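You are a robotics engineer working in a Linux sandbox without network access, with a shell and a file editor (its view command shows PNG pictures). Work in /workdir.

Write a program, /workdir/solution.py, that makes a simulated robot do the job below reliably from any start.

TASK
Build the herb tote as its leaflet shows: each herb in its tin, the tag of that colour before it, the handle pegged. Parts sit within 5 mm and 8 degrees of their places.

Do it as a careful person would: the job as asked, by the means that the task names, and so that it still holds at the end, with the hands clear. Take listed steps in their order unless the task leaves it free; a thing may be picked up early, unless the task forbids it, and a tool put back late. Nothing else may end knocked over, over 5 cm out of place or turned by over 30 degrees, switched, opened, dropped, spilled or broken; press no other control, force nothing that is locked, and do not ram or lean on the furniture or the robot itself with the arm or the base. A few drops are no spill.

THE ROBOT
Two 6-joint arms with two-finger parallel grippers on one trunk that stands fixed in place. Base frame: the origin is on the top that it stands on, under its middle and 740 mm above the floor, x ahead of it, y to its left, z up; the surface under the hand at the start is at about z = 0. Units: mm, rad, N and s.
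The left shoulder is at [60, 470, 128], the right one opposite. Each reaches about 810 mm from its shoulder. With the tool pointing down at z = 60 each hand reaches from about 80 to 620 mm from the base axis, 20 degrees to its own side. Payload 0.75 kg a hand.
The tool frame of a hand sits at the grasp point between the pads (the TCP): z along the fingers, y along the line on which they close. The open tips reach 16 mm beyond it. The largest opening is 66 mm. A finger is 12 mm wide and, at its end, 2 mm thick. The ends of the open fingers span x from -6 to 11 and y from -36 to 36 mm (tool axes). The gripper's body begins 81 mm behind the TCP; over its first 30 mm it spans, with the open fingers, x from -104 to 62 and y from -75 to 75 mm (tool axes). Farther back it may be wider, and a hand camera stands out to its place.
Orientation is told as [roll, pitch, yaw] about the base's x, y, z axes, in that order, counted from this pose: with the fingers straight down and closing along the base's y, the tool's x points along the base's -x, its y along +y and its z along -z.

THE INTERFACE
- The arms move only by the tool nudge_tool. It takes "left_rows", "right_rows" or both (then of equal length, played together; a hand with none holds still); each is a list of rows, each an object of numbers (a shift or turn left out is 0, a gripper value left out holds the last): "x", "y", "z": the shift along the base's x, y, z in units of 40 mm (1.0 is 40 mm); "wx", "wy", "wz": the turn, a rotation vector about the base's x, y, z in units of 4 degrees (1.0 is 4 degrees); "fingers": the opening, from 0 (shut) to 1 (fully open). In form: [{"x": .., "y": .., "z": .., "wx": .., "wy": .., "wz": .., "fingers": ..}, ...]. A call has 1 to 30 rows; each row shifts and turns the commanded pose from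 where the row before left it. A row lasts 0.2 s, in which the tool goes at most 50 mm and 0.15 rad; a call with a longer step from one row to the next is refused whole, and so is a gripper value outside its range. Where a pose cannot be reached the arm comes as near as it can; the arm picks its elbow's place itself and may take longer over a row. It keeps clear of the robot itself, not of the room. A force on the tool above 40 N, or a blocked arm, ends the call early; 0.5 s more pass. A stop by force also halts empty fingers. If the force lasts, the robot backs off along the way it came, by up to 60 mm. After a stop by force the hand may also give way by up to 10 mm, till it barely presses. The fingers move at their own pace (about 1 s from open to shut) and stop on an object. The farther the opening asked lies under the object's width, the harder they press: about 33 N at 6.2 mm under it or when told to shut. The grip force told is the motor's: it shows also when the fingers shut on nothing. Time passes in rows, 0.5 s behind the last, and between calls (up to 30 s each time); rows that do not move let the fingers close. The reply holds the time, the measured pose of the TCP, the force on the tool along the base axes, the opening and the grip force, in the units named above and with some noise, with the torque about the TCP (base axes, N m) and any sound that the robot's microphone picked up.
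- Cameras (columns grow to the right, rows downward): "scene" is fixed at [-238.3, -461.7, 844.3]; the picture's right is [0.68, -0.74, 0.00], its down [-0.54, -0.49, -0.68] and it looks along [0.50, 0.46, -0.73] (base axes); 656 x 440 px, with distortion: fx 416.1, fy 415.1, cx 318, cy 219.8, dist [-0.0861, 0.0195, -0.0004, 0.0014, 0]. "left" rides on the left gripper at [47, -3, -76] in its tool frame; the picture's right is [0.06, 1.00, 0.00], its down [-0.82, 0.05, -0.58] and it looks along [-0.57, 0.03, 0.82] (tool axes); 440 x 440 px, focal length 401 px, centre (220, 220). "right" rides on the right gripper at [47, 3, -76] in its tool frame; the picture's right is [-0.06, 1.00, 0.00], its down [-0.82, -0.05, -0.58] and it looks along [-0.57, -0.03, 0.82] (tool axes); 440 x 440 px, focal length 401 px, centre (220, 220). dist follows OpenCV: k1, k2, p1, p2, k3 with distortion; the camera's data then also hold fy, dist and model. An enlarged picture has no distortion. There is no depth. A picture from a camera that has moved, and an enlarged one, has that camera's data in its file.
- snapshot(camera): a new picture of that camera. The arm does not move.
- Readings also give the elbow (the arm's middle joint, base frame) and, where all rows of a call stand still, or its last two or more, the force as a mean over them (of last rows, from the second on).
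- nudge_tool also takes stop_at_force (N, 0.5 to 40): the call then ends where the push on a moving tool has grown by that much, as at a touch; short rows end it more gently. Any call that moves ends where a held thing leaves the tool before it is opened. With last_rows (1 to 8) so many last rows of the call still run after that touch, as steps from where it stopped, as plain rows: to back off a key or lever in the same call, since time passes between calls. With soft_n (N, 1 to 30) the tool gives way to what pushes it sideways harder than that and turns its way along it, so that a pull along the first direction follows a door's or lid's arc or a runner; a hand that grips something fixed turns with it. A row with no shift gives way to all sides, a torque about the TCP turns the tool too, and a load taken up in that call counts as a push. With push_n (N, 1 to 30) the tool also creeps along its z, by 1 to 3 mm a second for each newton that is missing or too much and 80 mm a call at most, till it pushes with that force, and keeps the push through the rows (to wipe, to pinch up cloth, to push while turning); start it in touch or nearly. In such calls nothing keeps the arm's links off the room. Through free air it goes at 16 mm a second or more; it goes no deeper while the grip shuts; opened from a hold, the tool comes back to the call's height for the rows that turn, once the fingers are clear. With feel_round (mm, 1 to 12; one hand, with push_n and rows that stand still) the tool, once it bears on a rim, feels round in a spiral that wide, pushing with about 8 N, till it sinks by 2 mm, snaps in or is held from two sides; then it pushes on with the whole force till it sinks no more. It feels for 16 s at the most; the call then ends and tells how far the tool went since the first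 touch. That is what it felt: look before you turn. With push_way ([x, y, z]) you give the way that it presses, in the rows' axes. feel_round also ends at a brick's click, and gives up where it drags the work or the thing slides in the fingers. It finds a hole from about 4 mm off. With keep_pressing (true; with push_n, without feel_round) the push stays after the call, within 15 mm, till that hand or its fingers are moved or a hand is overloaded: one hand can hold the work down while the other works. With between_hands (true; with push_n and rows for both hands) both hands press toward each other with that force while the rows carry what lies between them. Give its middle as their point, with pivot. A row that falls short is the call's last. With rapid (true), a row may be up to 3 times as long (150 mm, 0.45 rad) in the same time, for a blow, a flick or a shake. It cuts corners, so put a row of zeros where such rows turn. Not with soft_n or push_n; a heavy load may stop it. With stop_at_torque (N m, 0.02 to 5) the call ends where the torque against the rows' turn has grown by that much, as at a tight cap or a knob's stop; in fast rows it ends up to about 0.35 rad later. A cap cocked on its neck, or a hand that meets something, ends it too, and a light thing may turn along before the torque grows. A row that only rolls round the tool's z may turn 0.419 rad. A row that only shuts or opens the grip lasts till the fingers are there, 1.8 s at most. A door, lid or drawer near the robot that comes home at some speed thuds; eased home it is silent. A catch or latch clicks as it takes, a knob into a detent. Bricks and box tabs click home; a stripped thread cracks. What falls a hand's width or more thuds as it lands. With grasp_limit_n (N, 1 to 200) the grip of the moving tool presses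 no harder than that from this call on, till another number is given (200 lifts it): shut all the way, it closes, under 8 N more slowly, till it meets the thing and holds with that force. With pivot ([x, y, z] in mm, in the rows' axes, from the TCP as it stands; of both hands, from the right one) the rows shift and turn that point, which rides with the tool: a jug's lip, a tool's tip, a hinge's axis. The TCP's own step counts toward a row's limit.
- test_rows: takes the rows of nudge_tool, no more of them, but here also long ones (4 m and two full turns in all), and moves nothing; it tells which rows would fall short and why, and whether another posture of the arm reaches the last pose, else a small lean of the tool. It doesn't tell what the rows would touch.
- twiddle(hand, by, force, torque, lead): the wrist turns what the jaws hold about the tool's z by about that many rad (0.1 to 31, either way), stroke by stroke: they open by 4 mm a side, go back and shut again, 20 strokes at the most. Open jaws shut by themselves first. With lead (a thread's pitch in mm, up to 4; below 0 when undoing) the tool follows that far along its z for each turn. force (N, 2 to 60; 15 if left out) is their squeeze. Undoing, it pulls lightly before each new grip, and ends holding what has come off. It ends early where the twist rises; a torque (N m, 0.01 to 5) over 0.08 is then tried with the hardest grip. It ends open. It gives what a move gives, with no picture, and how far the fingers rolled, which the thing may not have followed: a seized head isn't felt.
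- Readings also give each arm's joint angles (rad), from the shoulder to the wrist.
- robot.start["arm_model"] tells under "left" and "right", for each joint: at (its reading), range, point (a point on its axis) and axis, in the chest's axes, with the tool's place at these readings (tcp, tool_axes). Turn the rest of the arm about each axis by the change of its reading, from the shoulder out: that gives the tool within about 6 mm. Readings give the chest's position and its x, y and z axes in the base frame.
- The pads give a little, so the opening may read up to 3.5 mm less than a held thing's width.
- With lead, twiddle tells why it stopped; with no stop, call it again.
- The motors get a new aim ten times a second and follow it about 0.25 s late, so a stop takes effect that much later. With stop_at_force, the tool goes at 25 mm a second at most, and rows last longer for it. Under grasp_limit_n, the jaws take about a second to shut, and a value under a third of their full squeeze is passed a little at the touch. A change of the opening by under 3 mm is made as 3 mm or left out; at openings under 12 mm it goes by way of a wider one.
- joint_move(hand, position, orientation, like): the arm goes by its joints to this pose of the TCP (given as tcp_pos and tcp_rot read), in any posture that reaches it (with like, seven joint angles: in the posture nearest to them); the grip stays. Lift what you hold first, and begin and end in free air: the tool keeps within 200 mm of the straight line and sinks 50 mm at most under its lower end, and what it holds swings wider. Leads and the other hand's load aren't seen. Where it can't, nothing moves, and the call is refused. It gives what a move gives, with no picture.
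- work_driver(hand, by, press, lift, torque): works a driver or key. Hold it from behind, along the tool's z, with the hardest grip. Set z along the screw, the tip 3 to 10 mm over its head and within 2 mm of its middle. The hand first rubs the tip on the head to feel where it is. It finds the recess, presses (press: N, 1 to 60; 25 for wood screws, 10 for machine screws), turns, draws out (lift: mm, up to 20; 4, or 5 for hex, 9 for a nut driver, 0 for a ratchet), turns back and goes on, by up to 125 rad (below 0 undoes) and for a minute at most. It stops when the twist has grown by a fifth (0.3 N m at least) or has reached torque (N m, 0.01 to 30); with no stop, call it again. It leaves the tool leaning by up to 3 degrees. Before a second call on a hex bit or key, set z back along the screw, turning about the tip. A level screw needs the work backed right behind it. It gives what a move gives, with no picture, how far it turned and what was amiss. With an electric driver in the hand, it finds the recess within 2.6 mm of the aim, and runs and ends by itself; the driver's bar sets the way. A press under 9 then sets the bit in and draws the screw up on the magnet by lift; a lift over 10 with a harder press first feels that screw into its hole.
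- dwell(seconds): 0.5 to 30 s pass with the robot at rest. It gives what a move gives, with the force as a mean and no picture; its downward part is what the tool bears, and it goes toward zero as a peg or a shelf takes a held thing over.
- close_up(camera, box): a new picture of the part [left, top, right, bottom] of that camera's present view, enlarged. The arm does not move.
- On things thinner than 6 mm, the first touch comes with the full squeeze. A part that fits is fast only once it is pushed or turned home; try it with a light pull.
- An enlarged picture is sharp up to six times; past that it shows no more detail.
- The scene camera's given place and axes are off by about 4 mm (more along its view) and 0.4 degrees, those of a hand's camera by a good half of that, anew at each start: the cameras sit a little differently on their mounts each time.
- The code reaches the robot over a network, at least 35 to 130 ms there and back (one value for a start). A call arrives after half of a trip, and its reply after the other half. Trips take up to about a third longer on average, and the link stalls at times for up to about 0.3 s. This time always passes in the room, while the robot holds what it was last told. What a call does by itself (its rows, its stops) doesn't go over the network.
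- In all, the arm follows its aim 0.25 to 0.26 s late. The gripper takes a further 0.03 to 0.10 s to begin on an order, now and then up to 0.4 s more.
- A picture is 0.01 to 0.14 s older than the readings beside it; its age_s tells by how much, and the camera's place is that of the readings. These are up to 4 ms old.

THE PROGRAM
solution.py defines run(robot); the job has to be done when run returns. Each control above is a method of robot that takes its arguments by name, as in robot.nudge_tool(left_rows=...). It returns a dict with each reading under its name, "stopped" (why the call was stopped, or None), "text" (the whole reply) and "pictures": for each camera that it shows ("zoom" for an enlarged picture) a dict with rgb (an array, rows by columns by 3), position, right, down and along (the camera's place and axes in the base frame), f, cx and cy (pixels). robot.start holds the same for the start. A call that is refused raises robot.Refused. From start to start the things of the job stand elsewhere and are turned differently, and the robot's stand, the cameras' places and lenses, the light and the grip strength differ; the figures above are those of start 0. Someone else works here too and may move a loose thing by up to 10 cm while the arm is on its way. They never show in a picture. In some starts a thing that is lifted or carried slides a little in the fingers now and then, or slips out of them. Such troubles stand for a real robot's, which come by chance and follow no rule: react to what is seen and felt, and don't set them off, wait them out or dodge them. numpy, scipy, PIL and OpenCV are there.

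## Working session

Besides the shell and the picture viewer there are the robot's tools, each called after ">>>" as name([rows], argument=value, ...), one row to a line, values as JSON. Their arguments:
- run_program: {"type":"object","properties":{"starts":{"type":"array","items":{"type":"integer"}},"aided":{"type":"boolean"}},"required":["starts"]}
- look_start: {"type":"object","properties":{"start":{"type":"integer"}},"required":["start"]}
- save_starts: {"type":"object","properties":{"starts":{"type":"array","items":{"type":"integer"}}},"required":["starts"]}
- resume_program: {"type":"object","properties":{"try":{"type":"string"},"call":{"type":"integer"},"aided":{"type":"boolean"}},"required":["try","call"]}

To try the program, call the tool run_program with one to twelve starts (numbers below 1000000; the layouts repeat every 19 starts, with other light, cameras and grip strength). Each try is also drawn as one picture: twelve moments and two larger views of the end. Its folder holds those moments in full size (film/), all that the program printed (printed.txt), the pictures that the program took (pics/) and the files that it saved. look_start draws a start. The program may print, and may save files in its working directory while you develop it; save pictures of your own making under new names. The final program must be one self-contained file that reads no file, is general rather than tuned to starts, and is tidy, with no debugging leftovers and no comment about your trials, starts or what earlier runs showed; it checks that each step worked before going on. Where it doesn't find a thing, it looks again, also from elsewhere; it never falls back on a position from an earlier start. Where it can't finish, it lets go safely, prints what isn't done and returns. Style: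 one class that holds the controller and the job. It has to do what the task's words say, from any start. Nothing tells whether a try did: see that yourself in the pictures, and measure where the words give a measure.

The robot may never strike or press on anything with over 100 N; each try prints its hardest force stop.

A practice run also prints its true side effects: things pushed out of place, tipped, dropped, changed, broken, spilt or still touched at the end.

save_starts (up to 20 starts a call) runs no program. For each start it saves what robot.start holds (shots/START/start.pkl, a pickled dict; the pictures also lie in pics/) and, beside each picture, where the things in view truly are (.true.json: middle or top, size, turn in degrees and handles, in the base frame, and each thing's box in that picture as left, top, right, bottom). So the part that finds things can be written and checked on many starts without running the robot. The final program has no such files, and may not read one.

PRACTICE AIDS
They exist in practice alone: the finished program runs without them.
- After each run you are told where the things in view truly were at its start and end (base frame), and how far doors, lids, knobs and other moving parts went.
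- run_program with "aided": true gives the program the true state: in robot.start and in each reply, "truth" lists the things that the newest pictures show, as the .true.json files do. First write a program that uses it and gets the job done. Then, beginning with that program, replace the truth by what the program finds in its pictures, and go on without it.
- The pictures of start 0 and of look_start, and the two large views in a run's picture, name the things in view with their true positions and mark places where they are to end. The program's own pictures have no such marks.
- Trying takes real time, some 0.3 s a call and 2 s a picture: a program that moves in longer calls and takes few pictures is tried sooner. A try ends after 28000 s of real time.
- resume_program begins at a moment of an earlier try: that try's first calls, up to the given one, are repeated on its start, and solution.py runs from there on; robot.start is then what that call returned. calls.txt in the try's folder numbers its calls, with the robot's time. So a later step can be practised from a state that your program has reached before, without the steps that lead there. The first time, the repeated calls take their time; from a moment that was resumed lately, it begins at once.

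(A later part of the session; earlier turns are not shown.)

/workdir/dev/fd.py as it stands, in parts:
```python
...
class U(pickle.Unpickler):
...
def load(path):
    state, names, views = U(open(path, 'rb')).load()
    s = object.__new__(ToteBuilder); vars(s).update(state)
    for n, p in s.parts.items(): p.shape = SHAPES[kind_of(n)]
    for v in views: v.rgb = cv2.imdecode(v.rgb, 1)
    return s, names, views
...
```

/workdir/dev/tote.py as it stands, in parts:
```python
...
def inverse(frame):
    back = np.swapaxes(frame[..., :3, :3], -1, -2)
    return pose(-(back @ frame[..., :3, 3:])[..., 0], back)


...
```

View /workdir/view/a.png

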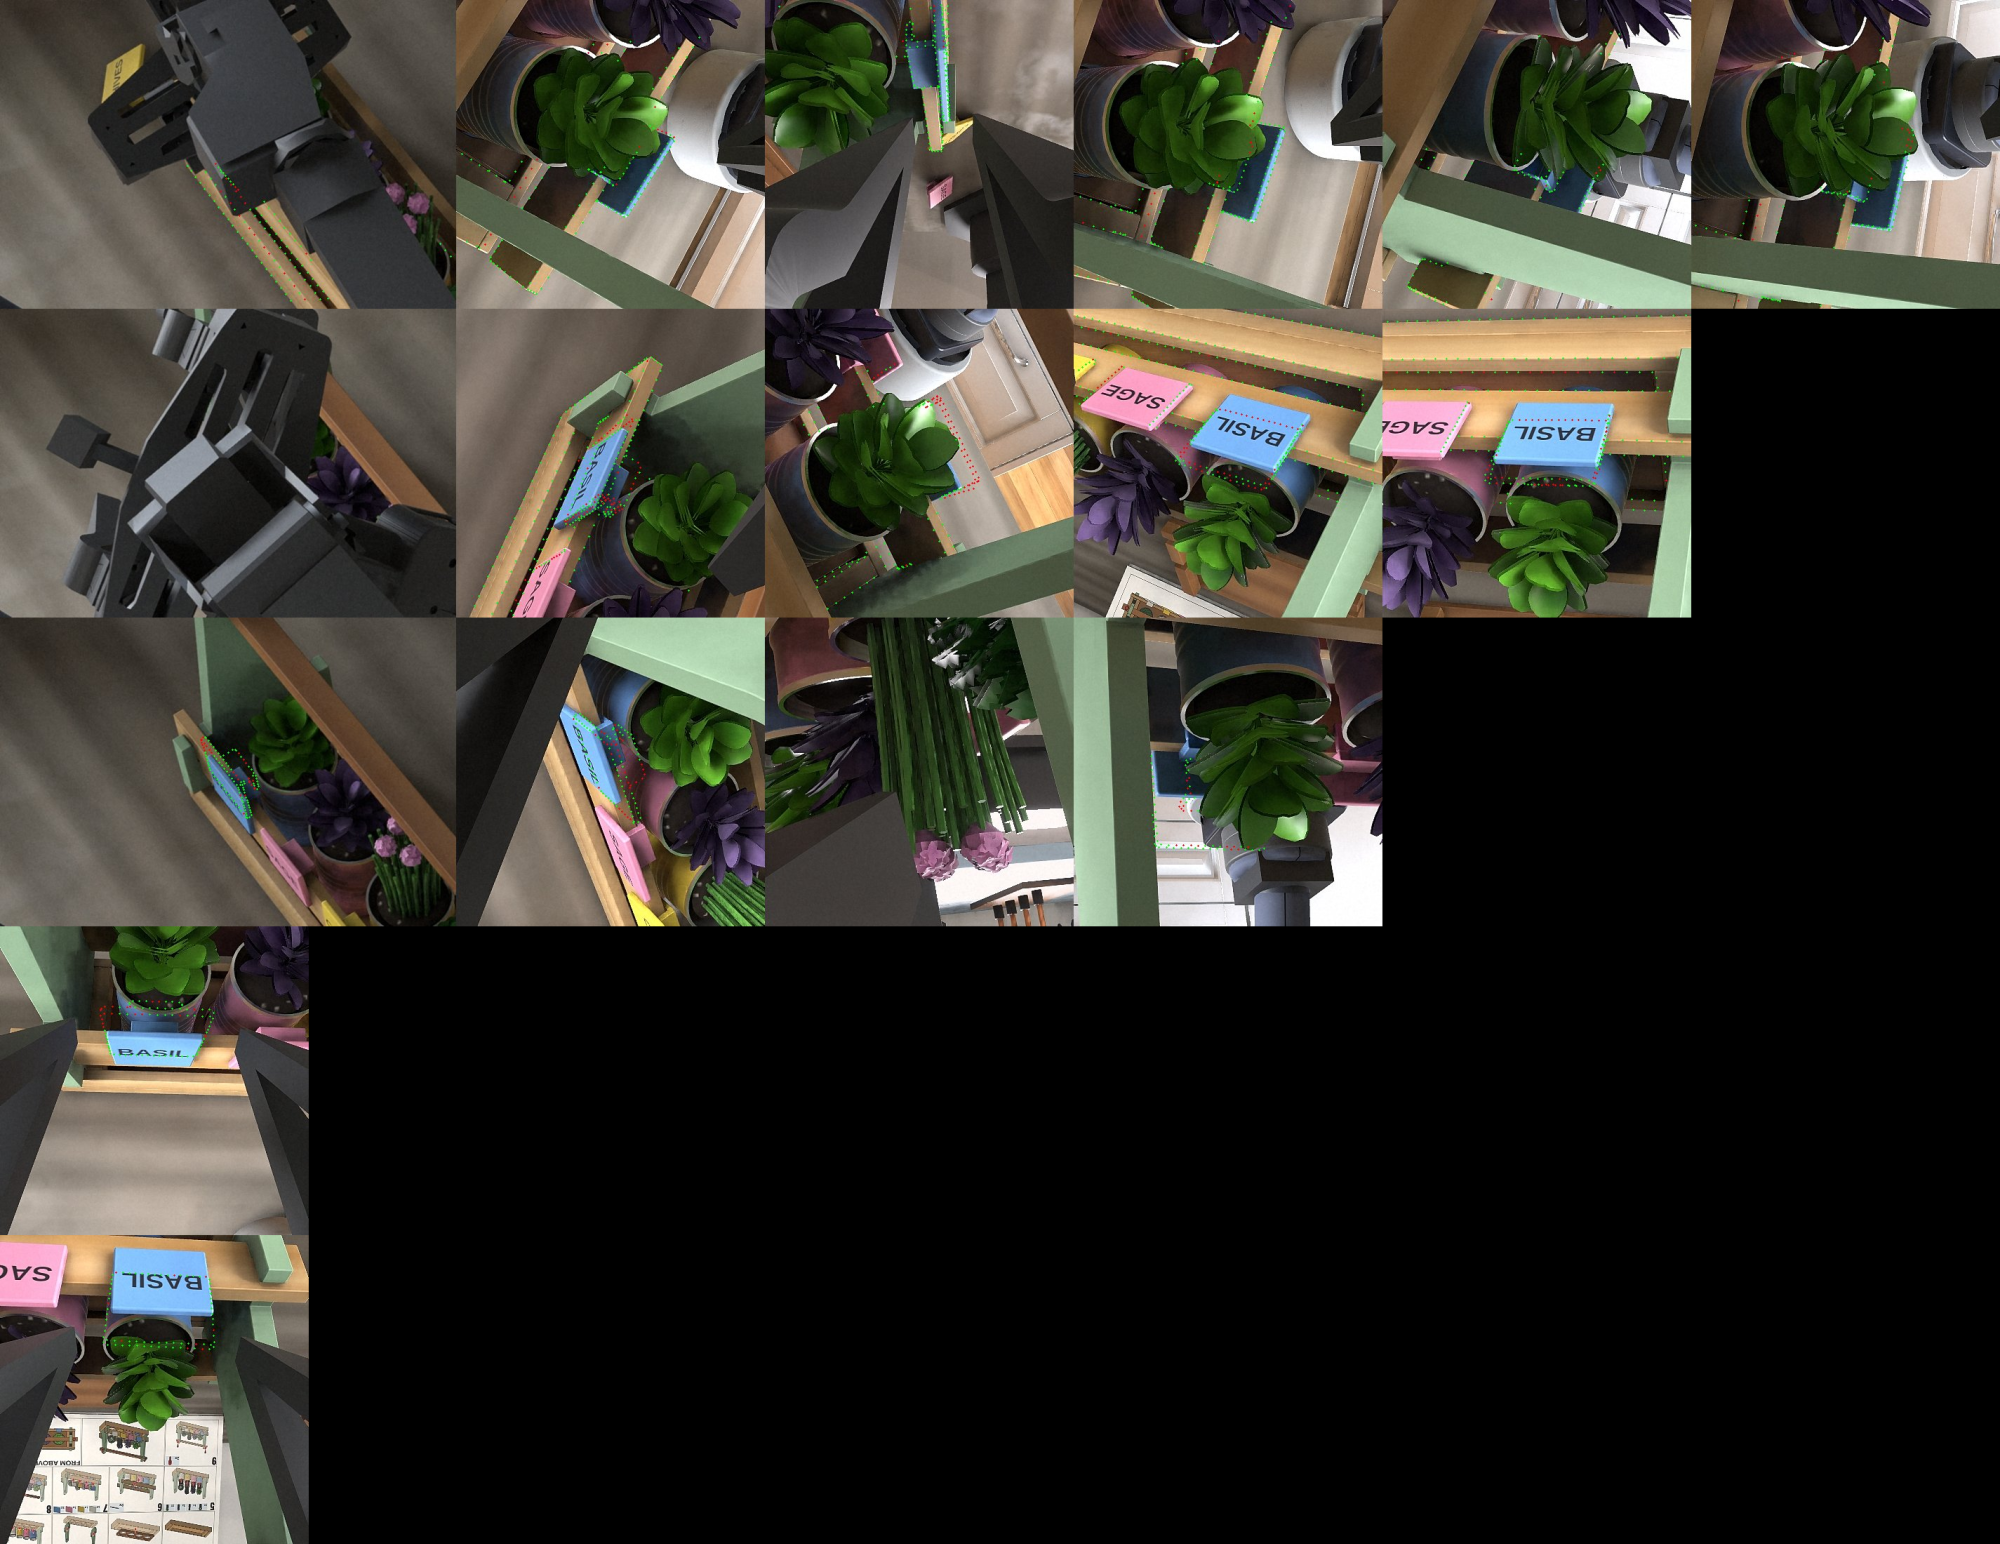

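```bash
cd /workdir/dev; cat > t1.py <<'E'
from fd import *
for ck in ('slat_2','blue_tag','yellow_tag','pink_tag','white_tag','handle','peg_1','peg_2'):
    s=object.__new__(ToteBuilder); vars(s).update(U(open(f'/workdir/runs/032_start70/ck_{ck}.pkl','rb')).load())
    F=s.parts['floor'].pose
    print(ck,F[:3,3],F[2,:2]*57.3,[(inverse(F)@s.parts[n].pose)[:3,3] for n in ('blue tag','yellow tag','slat 2','slat 1','blue tin','holder')])
E
OMP_NUM_THREADS=1 python3 t1.py
```

```text
slat_2 [189.9  -5.3  -0.1] [-0.2  0.4] [array([-528.5,  146.2,   13.2]), array([-244.8,  -51. ,   13.7]), array([ -0.4, -42.6,  54.1]), array([-0.1, 43. , 56.1]), array([-95.6,  -1.5,  13.8]), array([ 1.3, -1.1, 14.3])]
blue_tag [190.8  -6.7  -4.4] [-0.2  0.5] [array([-99.2, -48.4,  98.7]), array([-246.1,  -52.2,   18.4]), array([  0.3, -41.4,  71. ]), array([-0.1, 43. , 56.1]), array([-95.6,  -1.5,  13.8]), array([ 1.3, -1.1, 14.3])]
yellow_tag [190.5  -5.9   0.2] [-0.2 -0.1] [array([-99.2, -48.4,  98.7]), array([ 33.9, -48.8,  88.7]), array([  0.1, -42.3,  55.7]), array([-0.1, 43. , 56.1]), array([-95.6,  -1.5,  13.8]), array([ 1.3, -1.1, 14.3])]
pink_tag [190.2  -5.6   0.1] [-0.5 -0.6] [array([-99.2, -48.4,  98.7]), array([ 33.9, -48.8,  88.7]), array([  2.1, -42. ,  55.3]), array([-0.1, 43. , 56.1]), array([-95.6,  -1.5,  13.8]), array([ 1.3, -1.1, 14.3])]
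white_tag [189.4  -6.    0.1] [-0.5 -0.7] [array([-99.2, -48.4,  98.7]), array([ 33.9, -48.8,  88.7]), array([  0.8, -42.6,  55.5]), array([-0.1, 43. , 56.1]), array([-95.6,  -1.5,  13.8]), array([ 1.3, -1.1, 14.3])]
handle [188.9  -5.1  -0.7] [-0.3 -0.5] [array([-99.2, -48.4,  98.7]), array([ 33.9, -48.8,  88.7]), array([  0.8, -42.6,  55.5]), array([-0.1, 43. , 56.1]), array([-95.6,  -1.5,  13.8]), array([ 1.3, -1.1, 14.3])]
peg_1 [191.3  -5.7   1. ] [-0.3 -0.4] [array([-99.2, -48.4,  98.7]), array([ 33.9, -48.8,  88.7]), array([  0.8, -42.6,  55.5]), array([-0.1, 43. , 56.1]), array([-95.6,  -1.5,  13.8]), array([ 1.3, -1.1, 14.3])]
peg_2 [190.4  -4.5   3.3] [-0.2 -0.1] [array([-99.2, -48.4,  98.7]), array([ 33.9, -48.8,  88.7]), array([  0.8, -42.6,  55.5]), array([-0.1, 43. , 56.1]), array([-95.6,  -1.5,  13.8]), array([ 1.3, -1.1, 14.3])]
```

```bash
cd /workdir; wc -l src/*
```

```text
   107 src/00_head.py
   125 src/10_solids.py
   111 src/15_parts.py
    20 src/17_colours.py
    79 src/18_grasps.py
    64 src/19_places.py
   191 src/20_arm.py
   115 src/25_world.py
    69 src/30_camera.py
   139 src/35_survey.py
   143 src/40_fit.py
   239 src/45_find.py
    97 src/47_fallen.py
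   220 src/50_plan.py
   234 src/55_track.py
   317 src/60_handle.py
   131 src/70_job.py
  2401 total
```

```bash
cd /workdir; cat src/55_track.py src/70_job.py
```

```text
    # ---------------------------------------------------------------- keeping track of the parts

    def glance(self, points):
        """Pictures of some points by all the cameras that face them as they stand."""
        return [view for view in (self.look_at(camera, points) for camera in self.mount) if view]

    def visit(self, hand, q, points):
        """The picture, if any, that an empty hand gets of some points from a posture."""
        if not self.travel(hand, q):
            return []
        self.set_fingers(hand, FULL_OPENING)
        return [view for view in [self.look_at(hand, points)] if view]

    def free_hands(self, spot):
        return sorted((hand for hand in HANDS if hand not in self.held), key=lambda hand: -SIDE[hand] * spot[1])

    def surroundings(self, name, spots):
        corners = apply(self.where(name), self.parts[name].shape.corners)
        corners = corners[np.linalg.norm(corners - spots[:, None], axis=-1).min(0) < 240]
        return np.vstack([corners] + [spot + box(*[(-40, 40)] * 3) for spot in spots])

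    def insight(self, view, names, worlds, spots):
        """How firmly a view fixes a part, or the first against the others, at each spot: inverse covariances."""
        firm = []
        for name, world in zip(names, worlds):
            points, _, across = self.edges_seen(self.parts[name].shape, self.where(name), view, world)
            weight = 1 / (1 + ((points - spots[:, None]) ** 2).sum(-1) / 45 ** 2)
            firm.append(np.einsum("sn,na,nb->sab", weight, across, across) + 1e-3 * np.eye(3))
        doubt = np.linalg.inv(firm[0]) + (np.linalg.inv(sum(firm[1:])) if firm[1:] else 0)
        return np.linalg.inv(doubt + 0.3 ** 2 * np.eye(3))

    def observe(self, names, spots, error, loose=0 * Z):
        """Pictures from as many places as it takes to measure a part, or one against others, with so small an error."""
        region, squash = self.surroundings(names[0], spots), np.eye(3) - 0.7 * np.outer(loose, loose)
        centre, near = (region.min(0) + region.max(0)) / 2, np.clip(1.15 * np.linalg.norm(np.ptp(region, axis=0)), 180, 400)

        def doubt(known):
            return np.sqrt(np.linalg.eigvalsh(squash @ np.linalg.inv(known) @ squash)[:, -1].mean())

        def gain(view):
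            return self.insight(view, names, [self.blockers(view, [name]) for name in names], spots)

        views = self.glance(region)
        known = sum(map(gain, views), np.tile(np.eye(3) / 9, (len(spots), 1, 1)))
        for hand in self.free_hands(centre):
            if doubt(known) < error:
                break
            postures, lens = self.vantages(hand, centre, near, near + 170)[:36], self.view_of(hand, self.lens[hand])
            worlds = [self.obstacles(hand, [name]) for name in names]
            gains = [self.insight(Record(**{**vars(lens), "pose": eye}), names, worlds, spots)
                     for eye in self.tool(hand, postures) @ self.mount[hand]]
            for _ in range(min(3, len(gains))):
                costs = [doubt(known + more) for more in gains] + 3e-5 * np.abs(postures - self.joints(hand)) @ SWING
                best = np.argmin(costs)
                if doubt(known) < error or doubt(known + gains[best]) > 0.95 * doubt(known):
                    break
                gains[best] = 0
                for view in self.visit(hand, postures[best], region):
                    views.append(view)
                    known = known + gain(view)
            if len(self.held) < 1 and doubt(known) > 2 * error:
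                self.rest(hand)
            else:
                break
        return views

    def tote_edges(self):
        """The floor's edges with those of the slats and tags, which tell better how far it has slid along itself."""
        edges = [SHAPES["floor"].edges]
        for name in set(SLATS + TAGS).intersection(self.built):
            frame, own = inverse(self.where("floor")) @ self.where(name), self.parts[name].shape.edges
            own = own[np.abs(own[:, 3]) < 0.5]
            edges.append(np.c_[apply(frame, own[:, :3]), own[:, 3:] @ frame[:3, :3].T])
        return np.vstack(edges)

    def tracked(self, name, leeway=1.0):
        """A part as a body to be fitted, with the doubt that goes with how it is held or rests."""
        hand, model = self.holder_of(name), self.parts[name].shape
        size = model.size.max()
        if hand:
            tool, lever = self.tool(hand), np.linalg.norm((self.load(hand) - 11 * Z)[:, ::2], axis=1).max()
            tilt = min(0.07, 3 / size + 0.005)
            body = self.body(name, self.where(name), np.array([2, 1.2, 2]), [tilt, min(0.15, 6 / lever), tilt])
            body.pivot, body.doubt = apply(tool, 11 * Z), np.kron(np.eye(2), tool[:3, :3]) @ body.doubt
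        elif name in BOARDS and name in self.built:
            body = self.body(name, self.where(name), 1.2, 0.008)
            body.pivot, hinge = body.pose[:3, 3], body.pose[:3, 1]
            body.doubt[3:, 3:] += 0.028 * np.outer(hinge, hinge)
        else:
            tilt = 2.5 / size if name != "floor" else 0.003
            body = self.body(name, self.where(name), 1.5, np.array([tilt, tilt, 2.5 / size]))
        if name == "handle" or hand and name in SLATS:
            body.doubt[:3, :3] += 3 * np.outer(body.pose[:3, 0], body.pose[:3, 0])
        if name == "floor" and (self.holder_of("handle") or "handle" in self.built):
            body.doubt[:3, :3] += 4 * np.outer(body.pose[:3, 0], body.pose[:3, 0])
            body.model = Record(**{**vars(model), "edges": self.tote_edges()})
        body.doubt *= leeway
        return body

    def note(self, name, frame, without=()):
        """Takes a measured pose for true. What is built moves with the floor."""
        hand = self.holder_of(name)
        if hand:
            self.held[hand].grip = inverse(self.tool(hand)) @ frame
        if name == "floor":
            for other in set(self.built) - set(without):
                self.parts[other].pose = frame @ inverse(self.where(name)) @ self.parts[other].pose
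        self.parts[name].pose = frame

    def measure(self, names, views):
        """Updates the poses of parts from pictures. Gives the names of those that the pictures bear out.

        A part that fits poorly is sought farther off. Long ones, and what the handle may shove, are also sought lengthwise.
        """
        def merit(body):
            prior = self.tracked(body.name)
            step = step_between(pose(prior.pivot), body.pose @ inverse(prior.pose) @ pose(prior.pivot))
            return body.seen * (body.support - 0.3) - 12 * np.log1p(np.sum(np.linalg.solve(prior.doubt, step) ** 2) / 5)

        def refitted(name, frame, leeway):
            body = self.tracked(name, leeway)
            body.pose = frame
            self.fit([body], result.views)
            return body

        bodies = [self.tracked(name) for name in dict.fromkeys(names)]
        result, changed = self.fit(bodies, views), False
        for k, body in enumerate(bodies if result else ()):
            for leeway in (2, 3.5):
                if bodies[k].support < 0.58 and body.seen > 12:
                    bodies[k] = max(bodies[k], refitted(body.name, self.where(body.name), leeway), key=merit)
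            long_one = body.name == "handle" or body.name in SLATS and k == 0
            shoved = body.name in BOARDS + ("floor",) and self.holder_of("handle") and bodies[k].support < 0.55
            if (long_one or shoved) and body.seen > 12:
                shifts = (0, -12, -6, 6, 12) if long_one else range(-20, 21, 5)
                slid = max((refitted(body.name, bodies[k].pose @ pose(shift * X), 0.8) for shift in shifts), key=merit)
                if np.linalg.norm(slid.pose[:3, 3] - bodies[k].pose[:3, 3]) > 3.5:
                    bodies[k] = slid
            changed |= np.abs(apply(bodies[k].pose, body.model.corners) - apply(body.pose, body.model.corners)).max() > 1
            bodies[k].doubt = body.doubt / 2
        if changed:
            self.fit(bodies, views)
        good = {body.name: body.pose for body in bodies
                if body.support > 0.42 and body.seen > max(12, len(body.model.edges) / 11)}
        for name, frame in good.items():
            self.note(name, frame, good)
        return set(good)

    def colour_shares(self, name, views):
        """How much of a part shows its colour in pictures: where it should be, and a little aside in each direction."""
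        model, shown = self.parts[name].shape, []
        points = apply(self.where(name), model.core) + 14 * unit(box(*[(0, -1, 1)] * 3))[:, None]
        for view in views:
            pixels = self.project(view, points).round().astype(int)
            seen = ((pixels >= 0) & (pixels < view.size)).all((0, 2))
            seen[seen] = ~hidden(self.blockers(view, [name]), view.pose[:3, 3], points[0, seen], -2)
            shown.append(self.shows(view, model.colours)[pixels[:, seen, 1], pixels[:, seen, 0]])
        shown = np.hstack(shown)
        return shown.mean(1) if shown.shape[1] > 15 else None

    def colour_fits(self, name, views):
        shares = self.colour_shares(name, views)
        return shares is None or shares[0] > max(0.4, 0.7 * shares.max())

    def look_round(self, centre, radius, count):
        """Pictures of a patch of the table, from sides as unlike as can be."""
        region, near = centre + box((-radius, radius), (-radius, radius), (-20, 20)), np.clip(2.6 * radius, 180, 400)
        views, ways = [view for view in [self.look_at("scene", region)] if view], [-Z]
        for hand in self.free_hands(centre):
            if len(ways) <= count:
                self.rest(OTHER[hand])
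                postures, world = self.vantages(hand, centre, near, near + 110), self.obstacles(hand)
                eyes = (self.tool(hand, postures) @ self.mount[hand])[:, :3, 3]
                clear = [not hidden(world, eye, centre[None] + 45 * unit(eye - centre))[0] for eye in eyes]
                sides = unit(eyes - centre)
                fitness = np.where(clear & (sides[:, 2] > 0.4), 0.5 * sides[:, 2], -9) if len(eyes) else np.zeros(0)
                while len(ways) <= count and (fitness > 0).any():
                    best = np.argmax(fitness + np.linalg.norm(sides[:, None] - ways, axis=-1).min(1))
                    fitness[best], fresh = -9, self.visit(hand, postures[best], region)
                    views, ways = views + fresh, ways + [sides[best]] * len(fresh)
        return views

    def find(self, name, views, centre=None, radius=0, anyhow=False):
        """Searches pictures for a part: resting on the table, round a spot or all over, or else lying anyhow."""
        area = (TABLE_LOW, TABLE_HIGH) if centre is None else (centre[:2] - radius, centre[:2] + radius)
        found = [(self.search(name, views, area), 0.04), (anyhow and self.rummage(name, views), 0.1)]
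        found = [body for body, least in found if body and body.support > 0.46 and body.merit > least]
        if found:
            body = max(found, key=lambda body: body.support)
            self.parts.setdefault(name, Record(shape=body.model, pose=body.pose))
            turned = name == "floor" and body.pose[:3, 0] @ self.where(name)[:3, 0] < 0
            self.note(name, body.pose @ pose(rotation=TWO_WAYS[int(turned)]))
        return bool(found)

    def middle(self, name):
        return apply(self.where(name), self.parts[name].shape.middle)

    def key_spots(self, name):
        return apply(self.where(name), PEG_HOLES) if name == "handle" else self.middle(name)[None]

    def confirm(self, name, anyhow=False):
        """Takes a close look at a loose part. Tells whether it is about where it was thought to be."""
        centre = self.middle(name)
        if name in TAGS and (anyhow or centre[2] < 60):
            views = self.look_round(centre, 40, 4)
            return self.find(name, views, centre, 20, anyhow) or bool(self.measure([name], views))
        return bool(self.measure([name], self.observe([name], self.key_spots(name), 0.45)))

    def review(self, centre, views):
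        """Measures the loose things round a spot again, and takes the parts among them that are gone for fallen."""
        for name in [name for name in self.parts if name not in self.built + ["floor"] and not self.holder_of(name)]:
            near = np.linalg.norm((self.middle(name) - centre)[:2]) < 200
            if near and not self.measure([name], views) and name in PLACES and not self.colour_fits(name, views):
                self.lose(name)

    def lose(self, name):
        self.fallen[name] = self.middle(name) * [1, 1, 0] + 20 * Z
        del self.parts[name]

    def locate(self, name):
        """Makes sure where a loose part lies now, and searches ever wider if it is gone."""
        if name in self.parts and self.confirm(name):
            return
        centre = self.middle(name) * [1, 1, 0] + 20 * Z if name in self.parts else self.fallen.get(name)
        views = [] if centre is None else self.look_round(centre, 130 + SHAPES[kind_of(name)].size.max() / 4, 6)
        if views and name not in self.parts:
            self.review(centre, views)
        if not (views and self.find(name, views, centre, 140, name != "floor")):
            views += self.table_pictures(40)
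            require(self.find(name, views, anyhow=name != "floor"), "it was not found")
        for other in [other for other in self.fallen if other not in self.parts]:
            self.find(other, views, self.fallen[other], 140, True)
        self.confirm(name, True)

    # ---------------------------------------------------------------- the job

    def take_stock(self):
        """Calibrates on the leaflet, then finds the parts and what else stands on the table."""
        self.rise()
        leaflet = self.leaflet_pictures()
        if not self.calibrate(leaflet):
            leaflet += self.leaflet_pictures()
            require(self.calibrate(leaflet), "the leaflet was not found")
        views = self.table_pictures()
        self.learn_light(leaflet, views)
        if not self.find("floor", views):
            views += self.table_pictures(40)
            require(self.find("floor", views), "the tote's floor was not found")
        self.level(views)
        for again in (False, True):
            if again and not set(PLACES) <= set(self.parts):
                views += self.table_pictures(40)
            for name in [name for name in SEARCH_ORDER if name not in self.parts]:
                carried = {"stand": "board", "rack": "slat"}.get(name)
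                spots = [self.middle(other) for other in self.parts if kind_of(other) == carried]
                self.find(name, views, np.mean(spots, 0) if spots else None, 50, again and name in PLACES)
        self.room = OUTSKIRTS + [self.leaflet, self.wall]
        self.room += self.strangers(views)

    def align(self, name):
        """Of the poses in which a part looks the same, takes the one that is nearest to its seat."""
        frames = self.where(name) @ PLACES[name].turns
        self.note(name, frames[np.linalg.norm(step_between(frames, self.seat(name))[:, 3:], axis=1).argmin()])

    def misfit(self, name):
        """How far a part is from its place: the shift of its middle, and its turn."""
        self.align(name)
        model, away = self.parts[name].shape, inverse(self.seat(name)) @ self.where(name)
        turn = np.arccos(min(1, away[2, 2])) if len(model.outline) else np.linalg.norm(spin_of(away[:3, :3]))
        return np.linalg.norm(apply(away, model.middle) - model.middle), turn

    def fits(self, name):
        shift, turn = self.misfit(name)
        return shift < 3.8 and turn < 0.1 and (name != "handle" or self.peg_room() > 0.6)

    def is_home(self, name):
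        names = [name, *PLACES[name].base]
        views = self.observe(names[name in HERBS:], self.key_spots(name), 0.5)
        if name in HERBS:
            return names[1] in self.measure(names[1:] + ["floor"], views) and self.fits(name) and self.colour_fits(name, views)
        return name in self.measure(names + ["floor"], views) and self.fits(name)

    def in_the_way(self, name):
        """The loose tags and pegs that lie on a part or where it belongs."""
        corners = self.parts[name].shape.corners
        outline = convex(box(*np.c_[corners.min(0), corners.max(0)]))
        world = gather([(None, frame, outline) for frame in (self.where(name), self.seat(name))])
        return [other for other in TAGS + PEGS if other in self.parts and other not in self.built + [name]
                and gaps(world, apply(self.where(other), self.parts[other].shape.dots), 0) < 1]

    def clear_away(self, name):
        self.locate(name)
        self.set_aside(name)

    def install(self, name):
        """One try at getting a part into its place, from wherever it is."""
        if "place was lost" in self.troubles.pop(name, ""):
            self.locate("floor")
        if not self.holder_of(name):
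            self.locate(name)
            for other in self.in_the_way(name) if name not in TAGS + PEGS else ():
                self.attempt(self.clear_away, other)
                self.empty_hands()
        if self.holder_of(name) or not self.fits(name):
            if name == "handle" and not self.holder_of(name) and self.is_threaded():
                self.even_out()
            else:
                self.put(name, self.fetch(name))
        self.built.append(name)
        require(self.stays(name), "it did not come to rest in its place")

    def stays(self, name):
        """Looks whether a part that counts as built is in its place. If not, it no longer counts."""
        if not self.is_home(name):
            self.built.remove(name)
        return name in self.built

    def attempt(self, action, name):
        """Tells whether an action on a part went through, and notes the trouble if not."""
        try:
            action(name)
            return True
        except self.mishaps as trouble:
            self.troubles[name] = str(trouble)
            return False

    def empty_hands(self):
        """Sets down what the hands hold: on a free patch or, failing that, right where they are."""
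        for hand in HANDS:
            if hand in self.held and not self.attempt(self.set_aside, self.held[hand].name):
                for holder in list(self.held):
                    self.advance(holder, pose(-400 * Z) @ self.tool(holder), -Z)
                    self.let_go(holder)

    def do_step(self, names):
        """Installs the parts of one step of the leaflet, giving each several turns. Tells whether all are in."""
        for name in names * 5:
            if name not in self.built and set(PLACES[name].base) <= {"floor", *self.built}:
                if name == PEGS[0] and PEGS[1] not in self.built and set(PEGS) <= set(self.parts):
                    self.pair_up(PEGS)
                if not self.attempt(self.install, name) and (self.holder_of(name) or name not in self.parts):
                    self.attempt(self.install, name)
                self.empty_hands()
                if name in PEGS and not self.stays("handle"):
                    self.troubles["handle"] = "it has shifted"
        return all(name in self.built for name in names)

    def build(self):
        """Follows the leaflet, checks the parts that a later step may have knocked off, and tells what is not done."""
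        try:
            self.take_stock()
            if all(self.do_step(names) for names in STEPS):
                self.do_step([name for name in TAGS + PEGS if not self.stays(name)])
            for hand in HANDS:
                self.rest(hand)
        except self.mishaps as trouble:
            print(f"The work was stopped: {trouble}.")
        for name in PLACES:
            if name not in self.built:
                print(f"Not in its place: {name} ({self.troubles.get(name, 'an earlier step is not done')}).")


def run(robot):
    ToteBuilder(robot).build()
```

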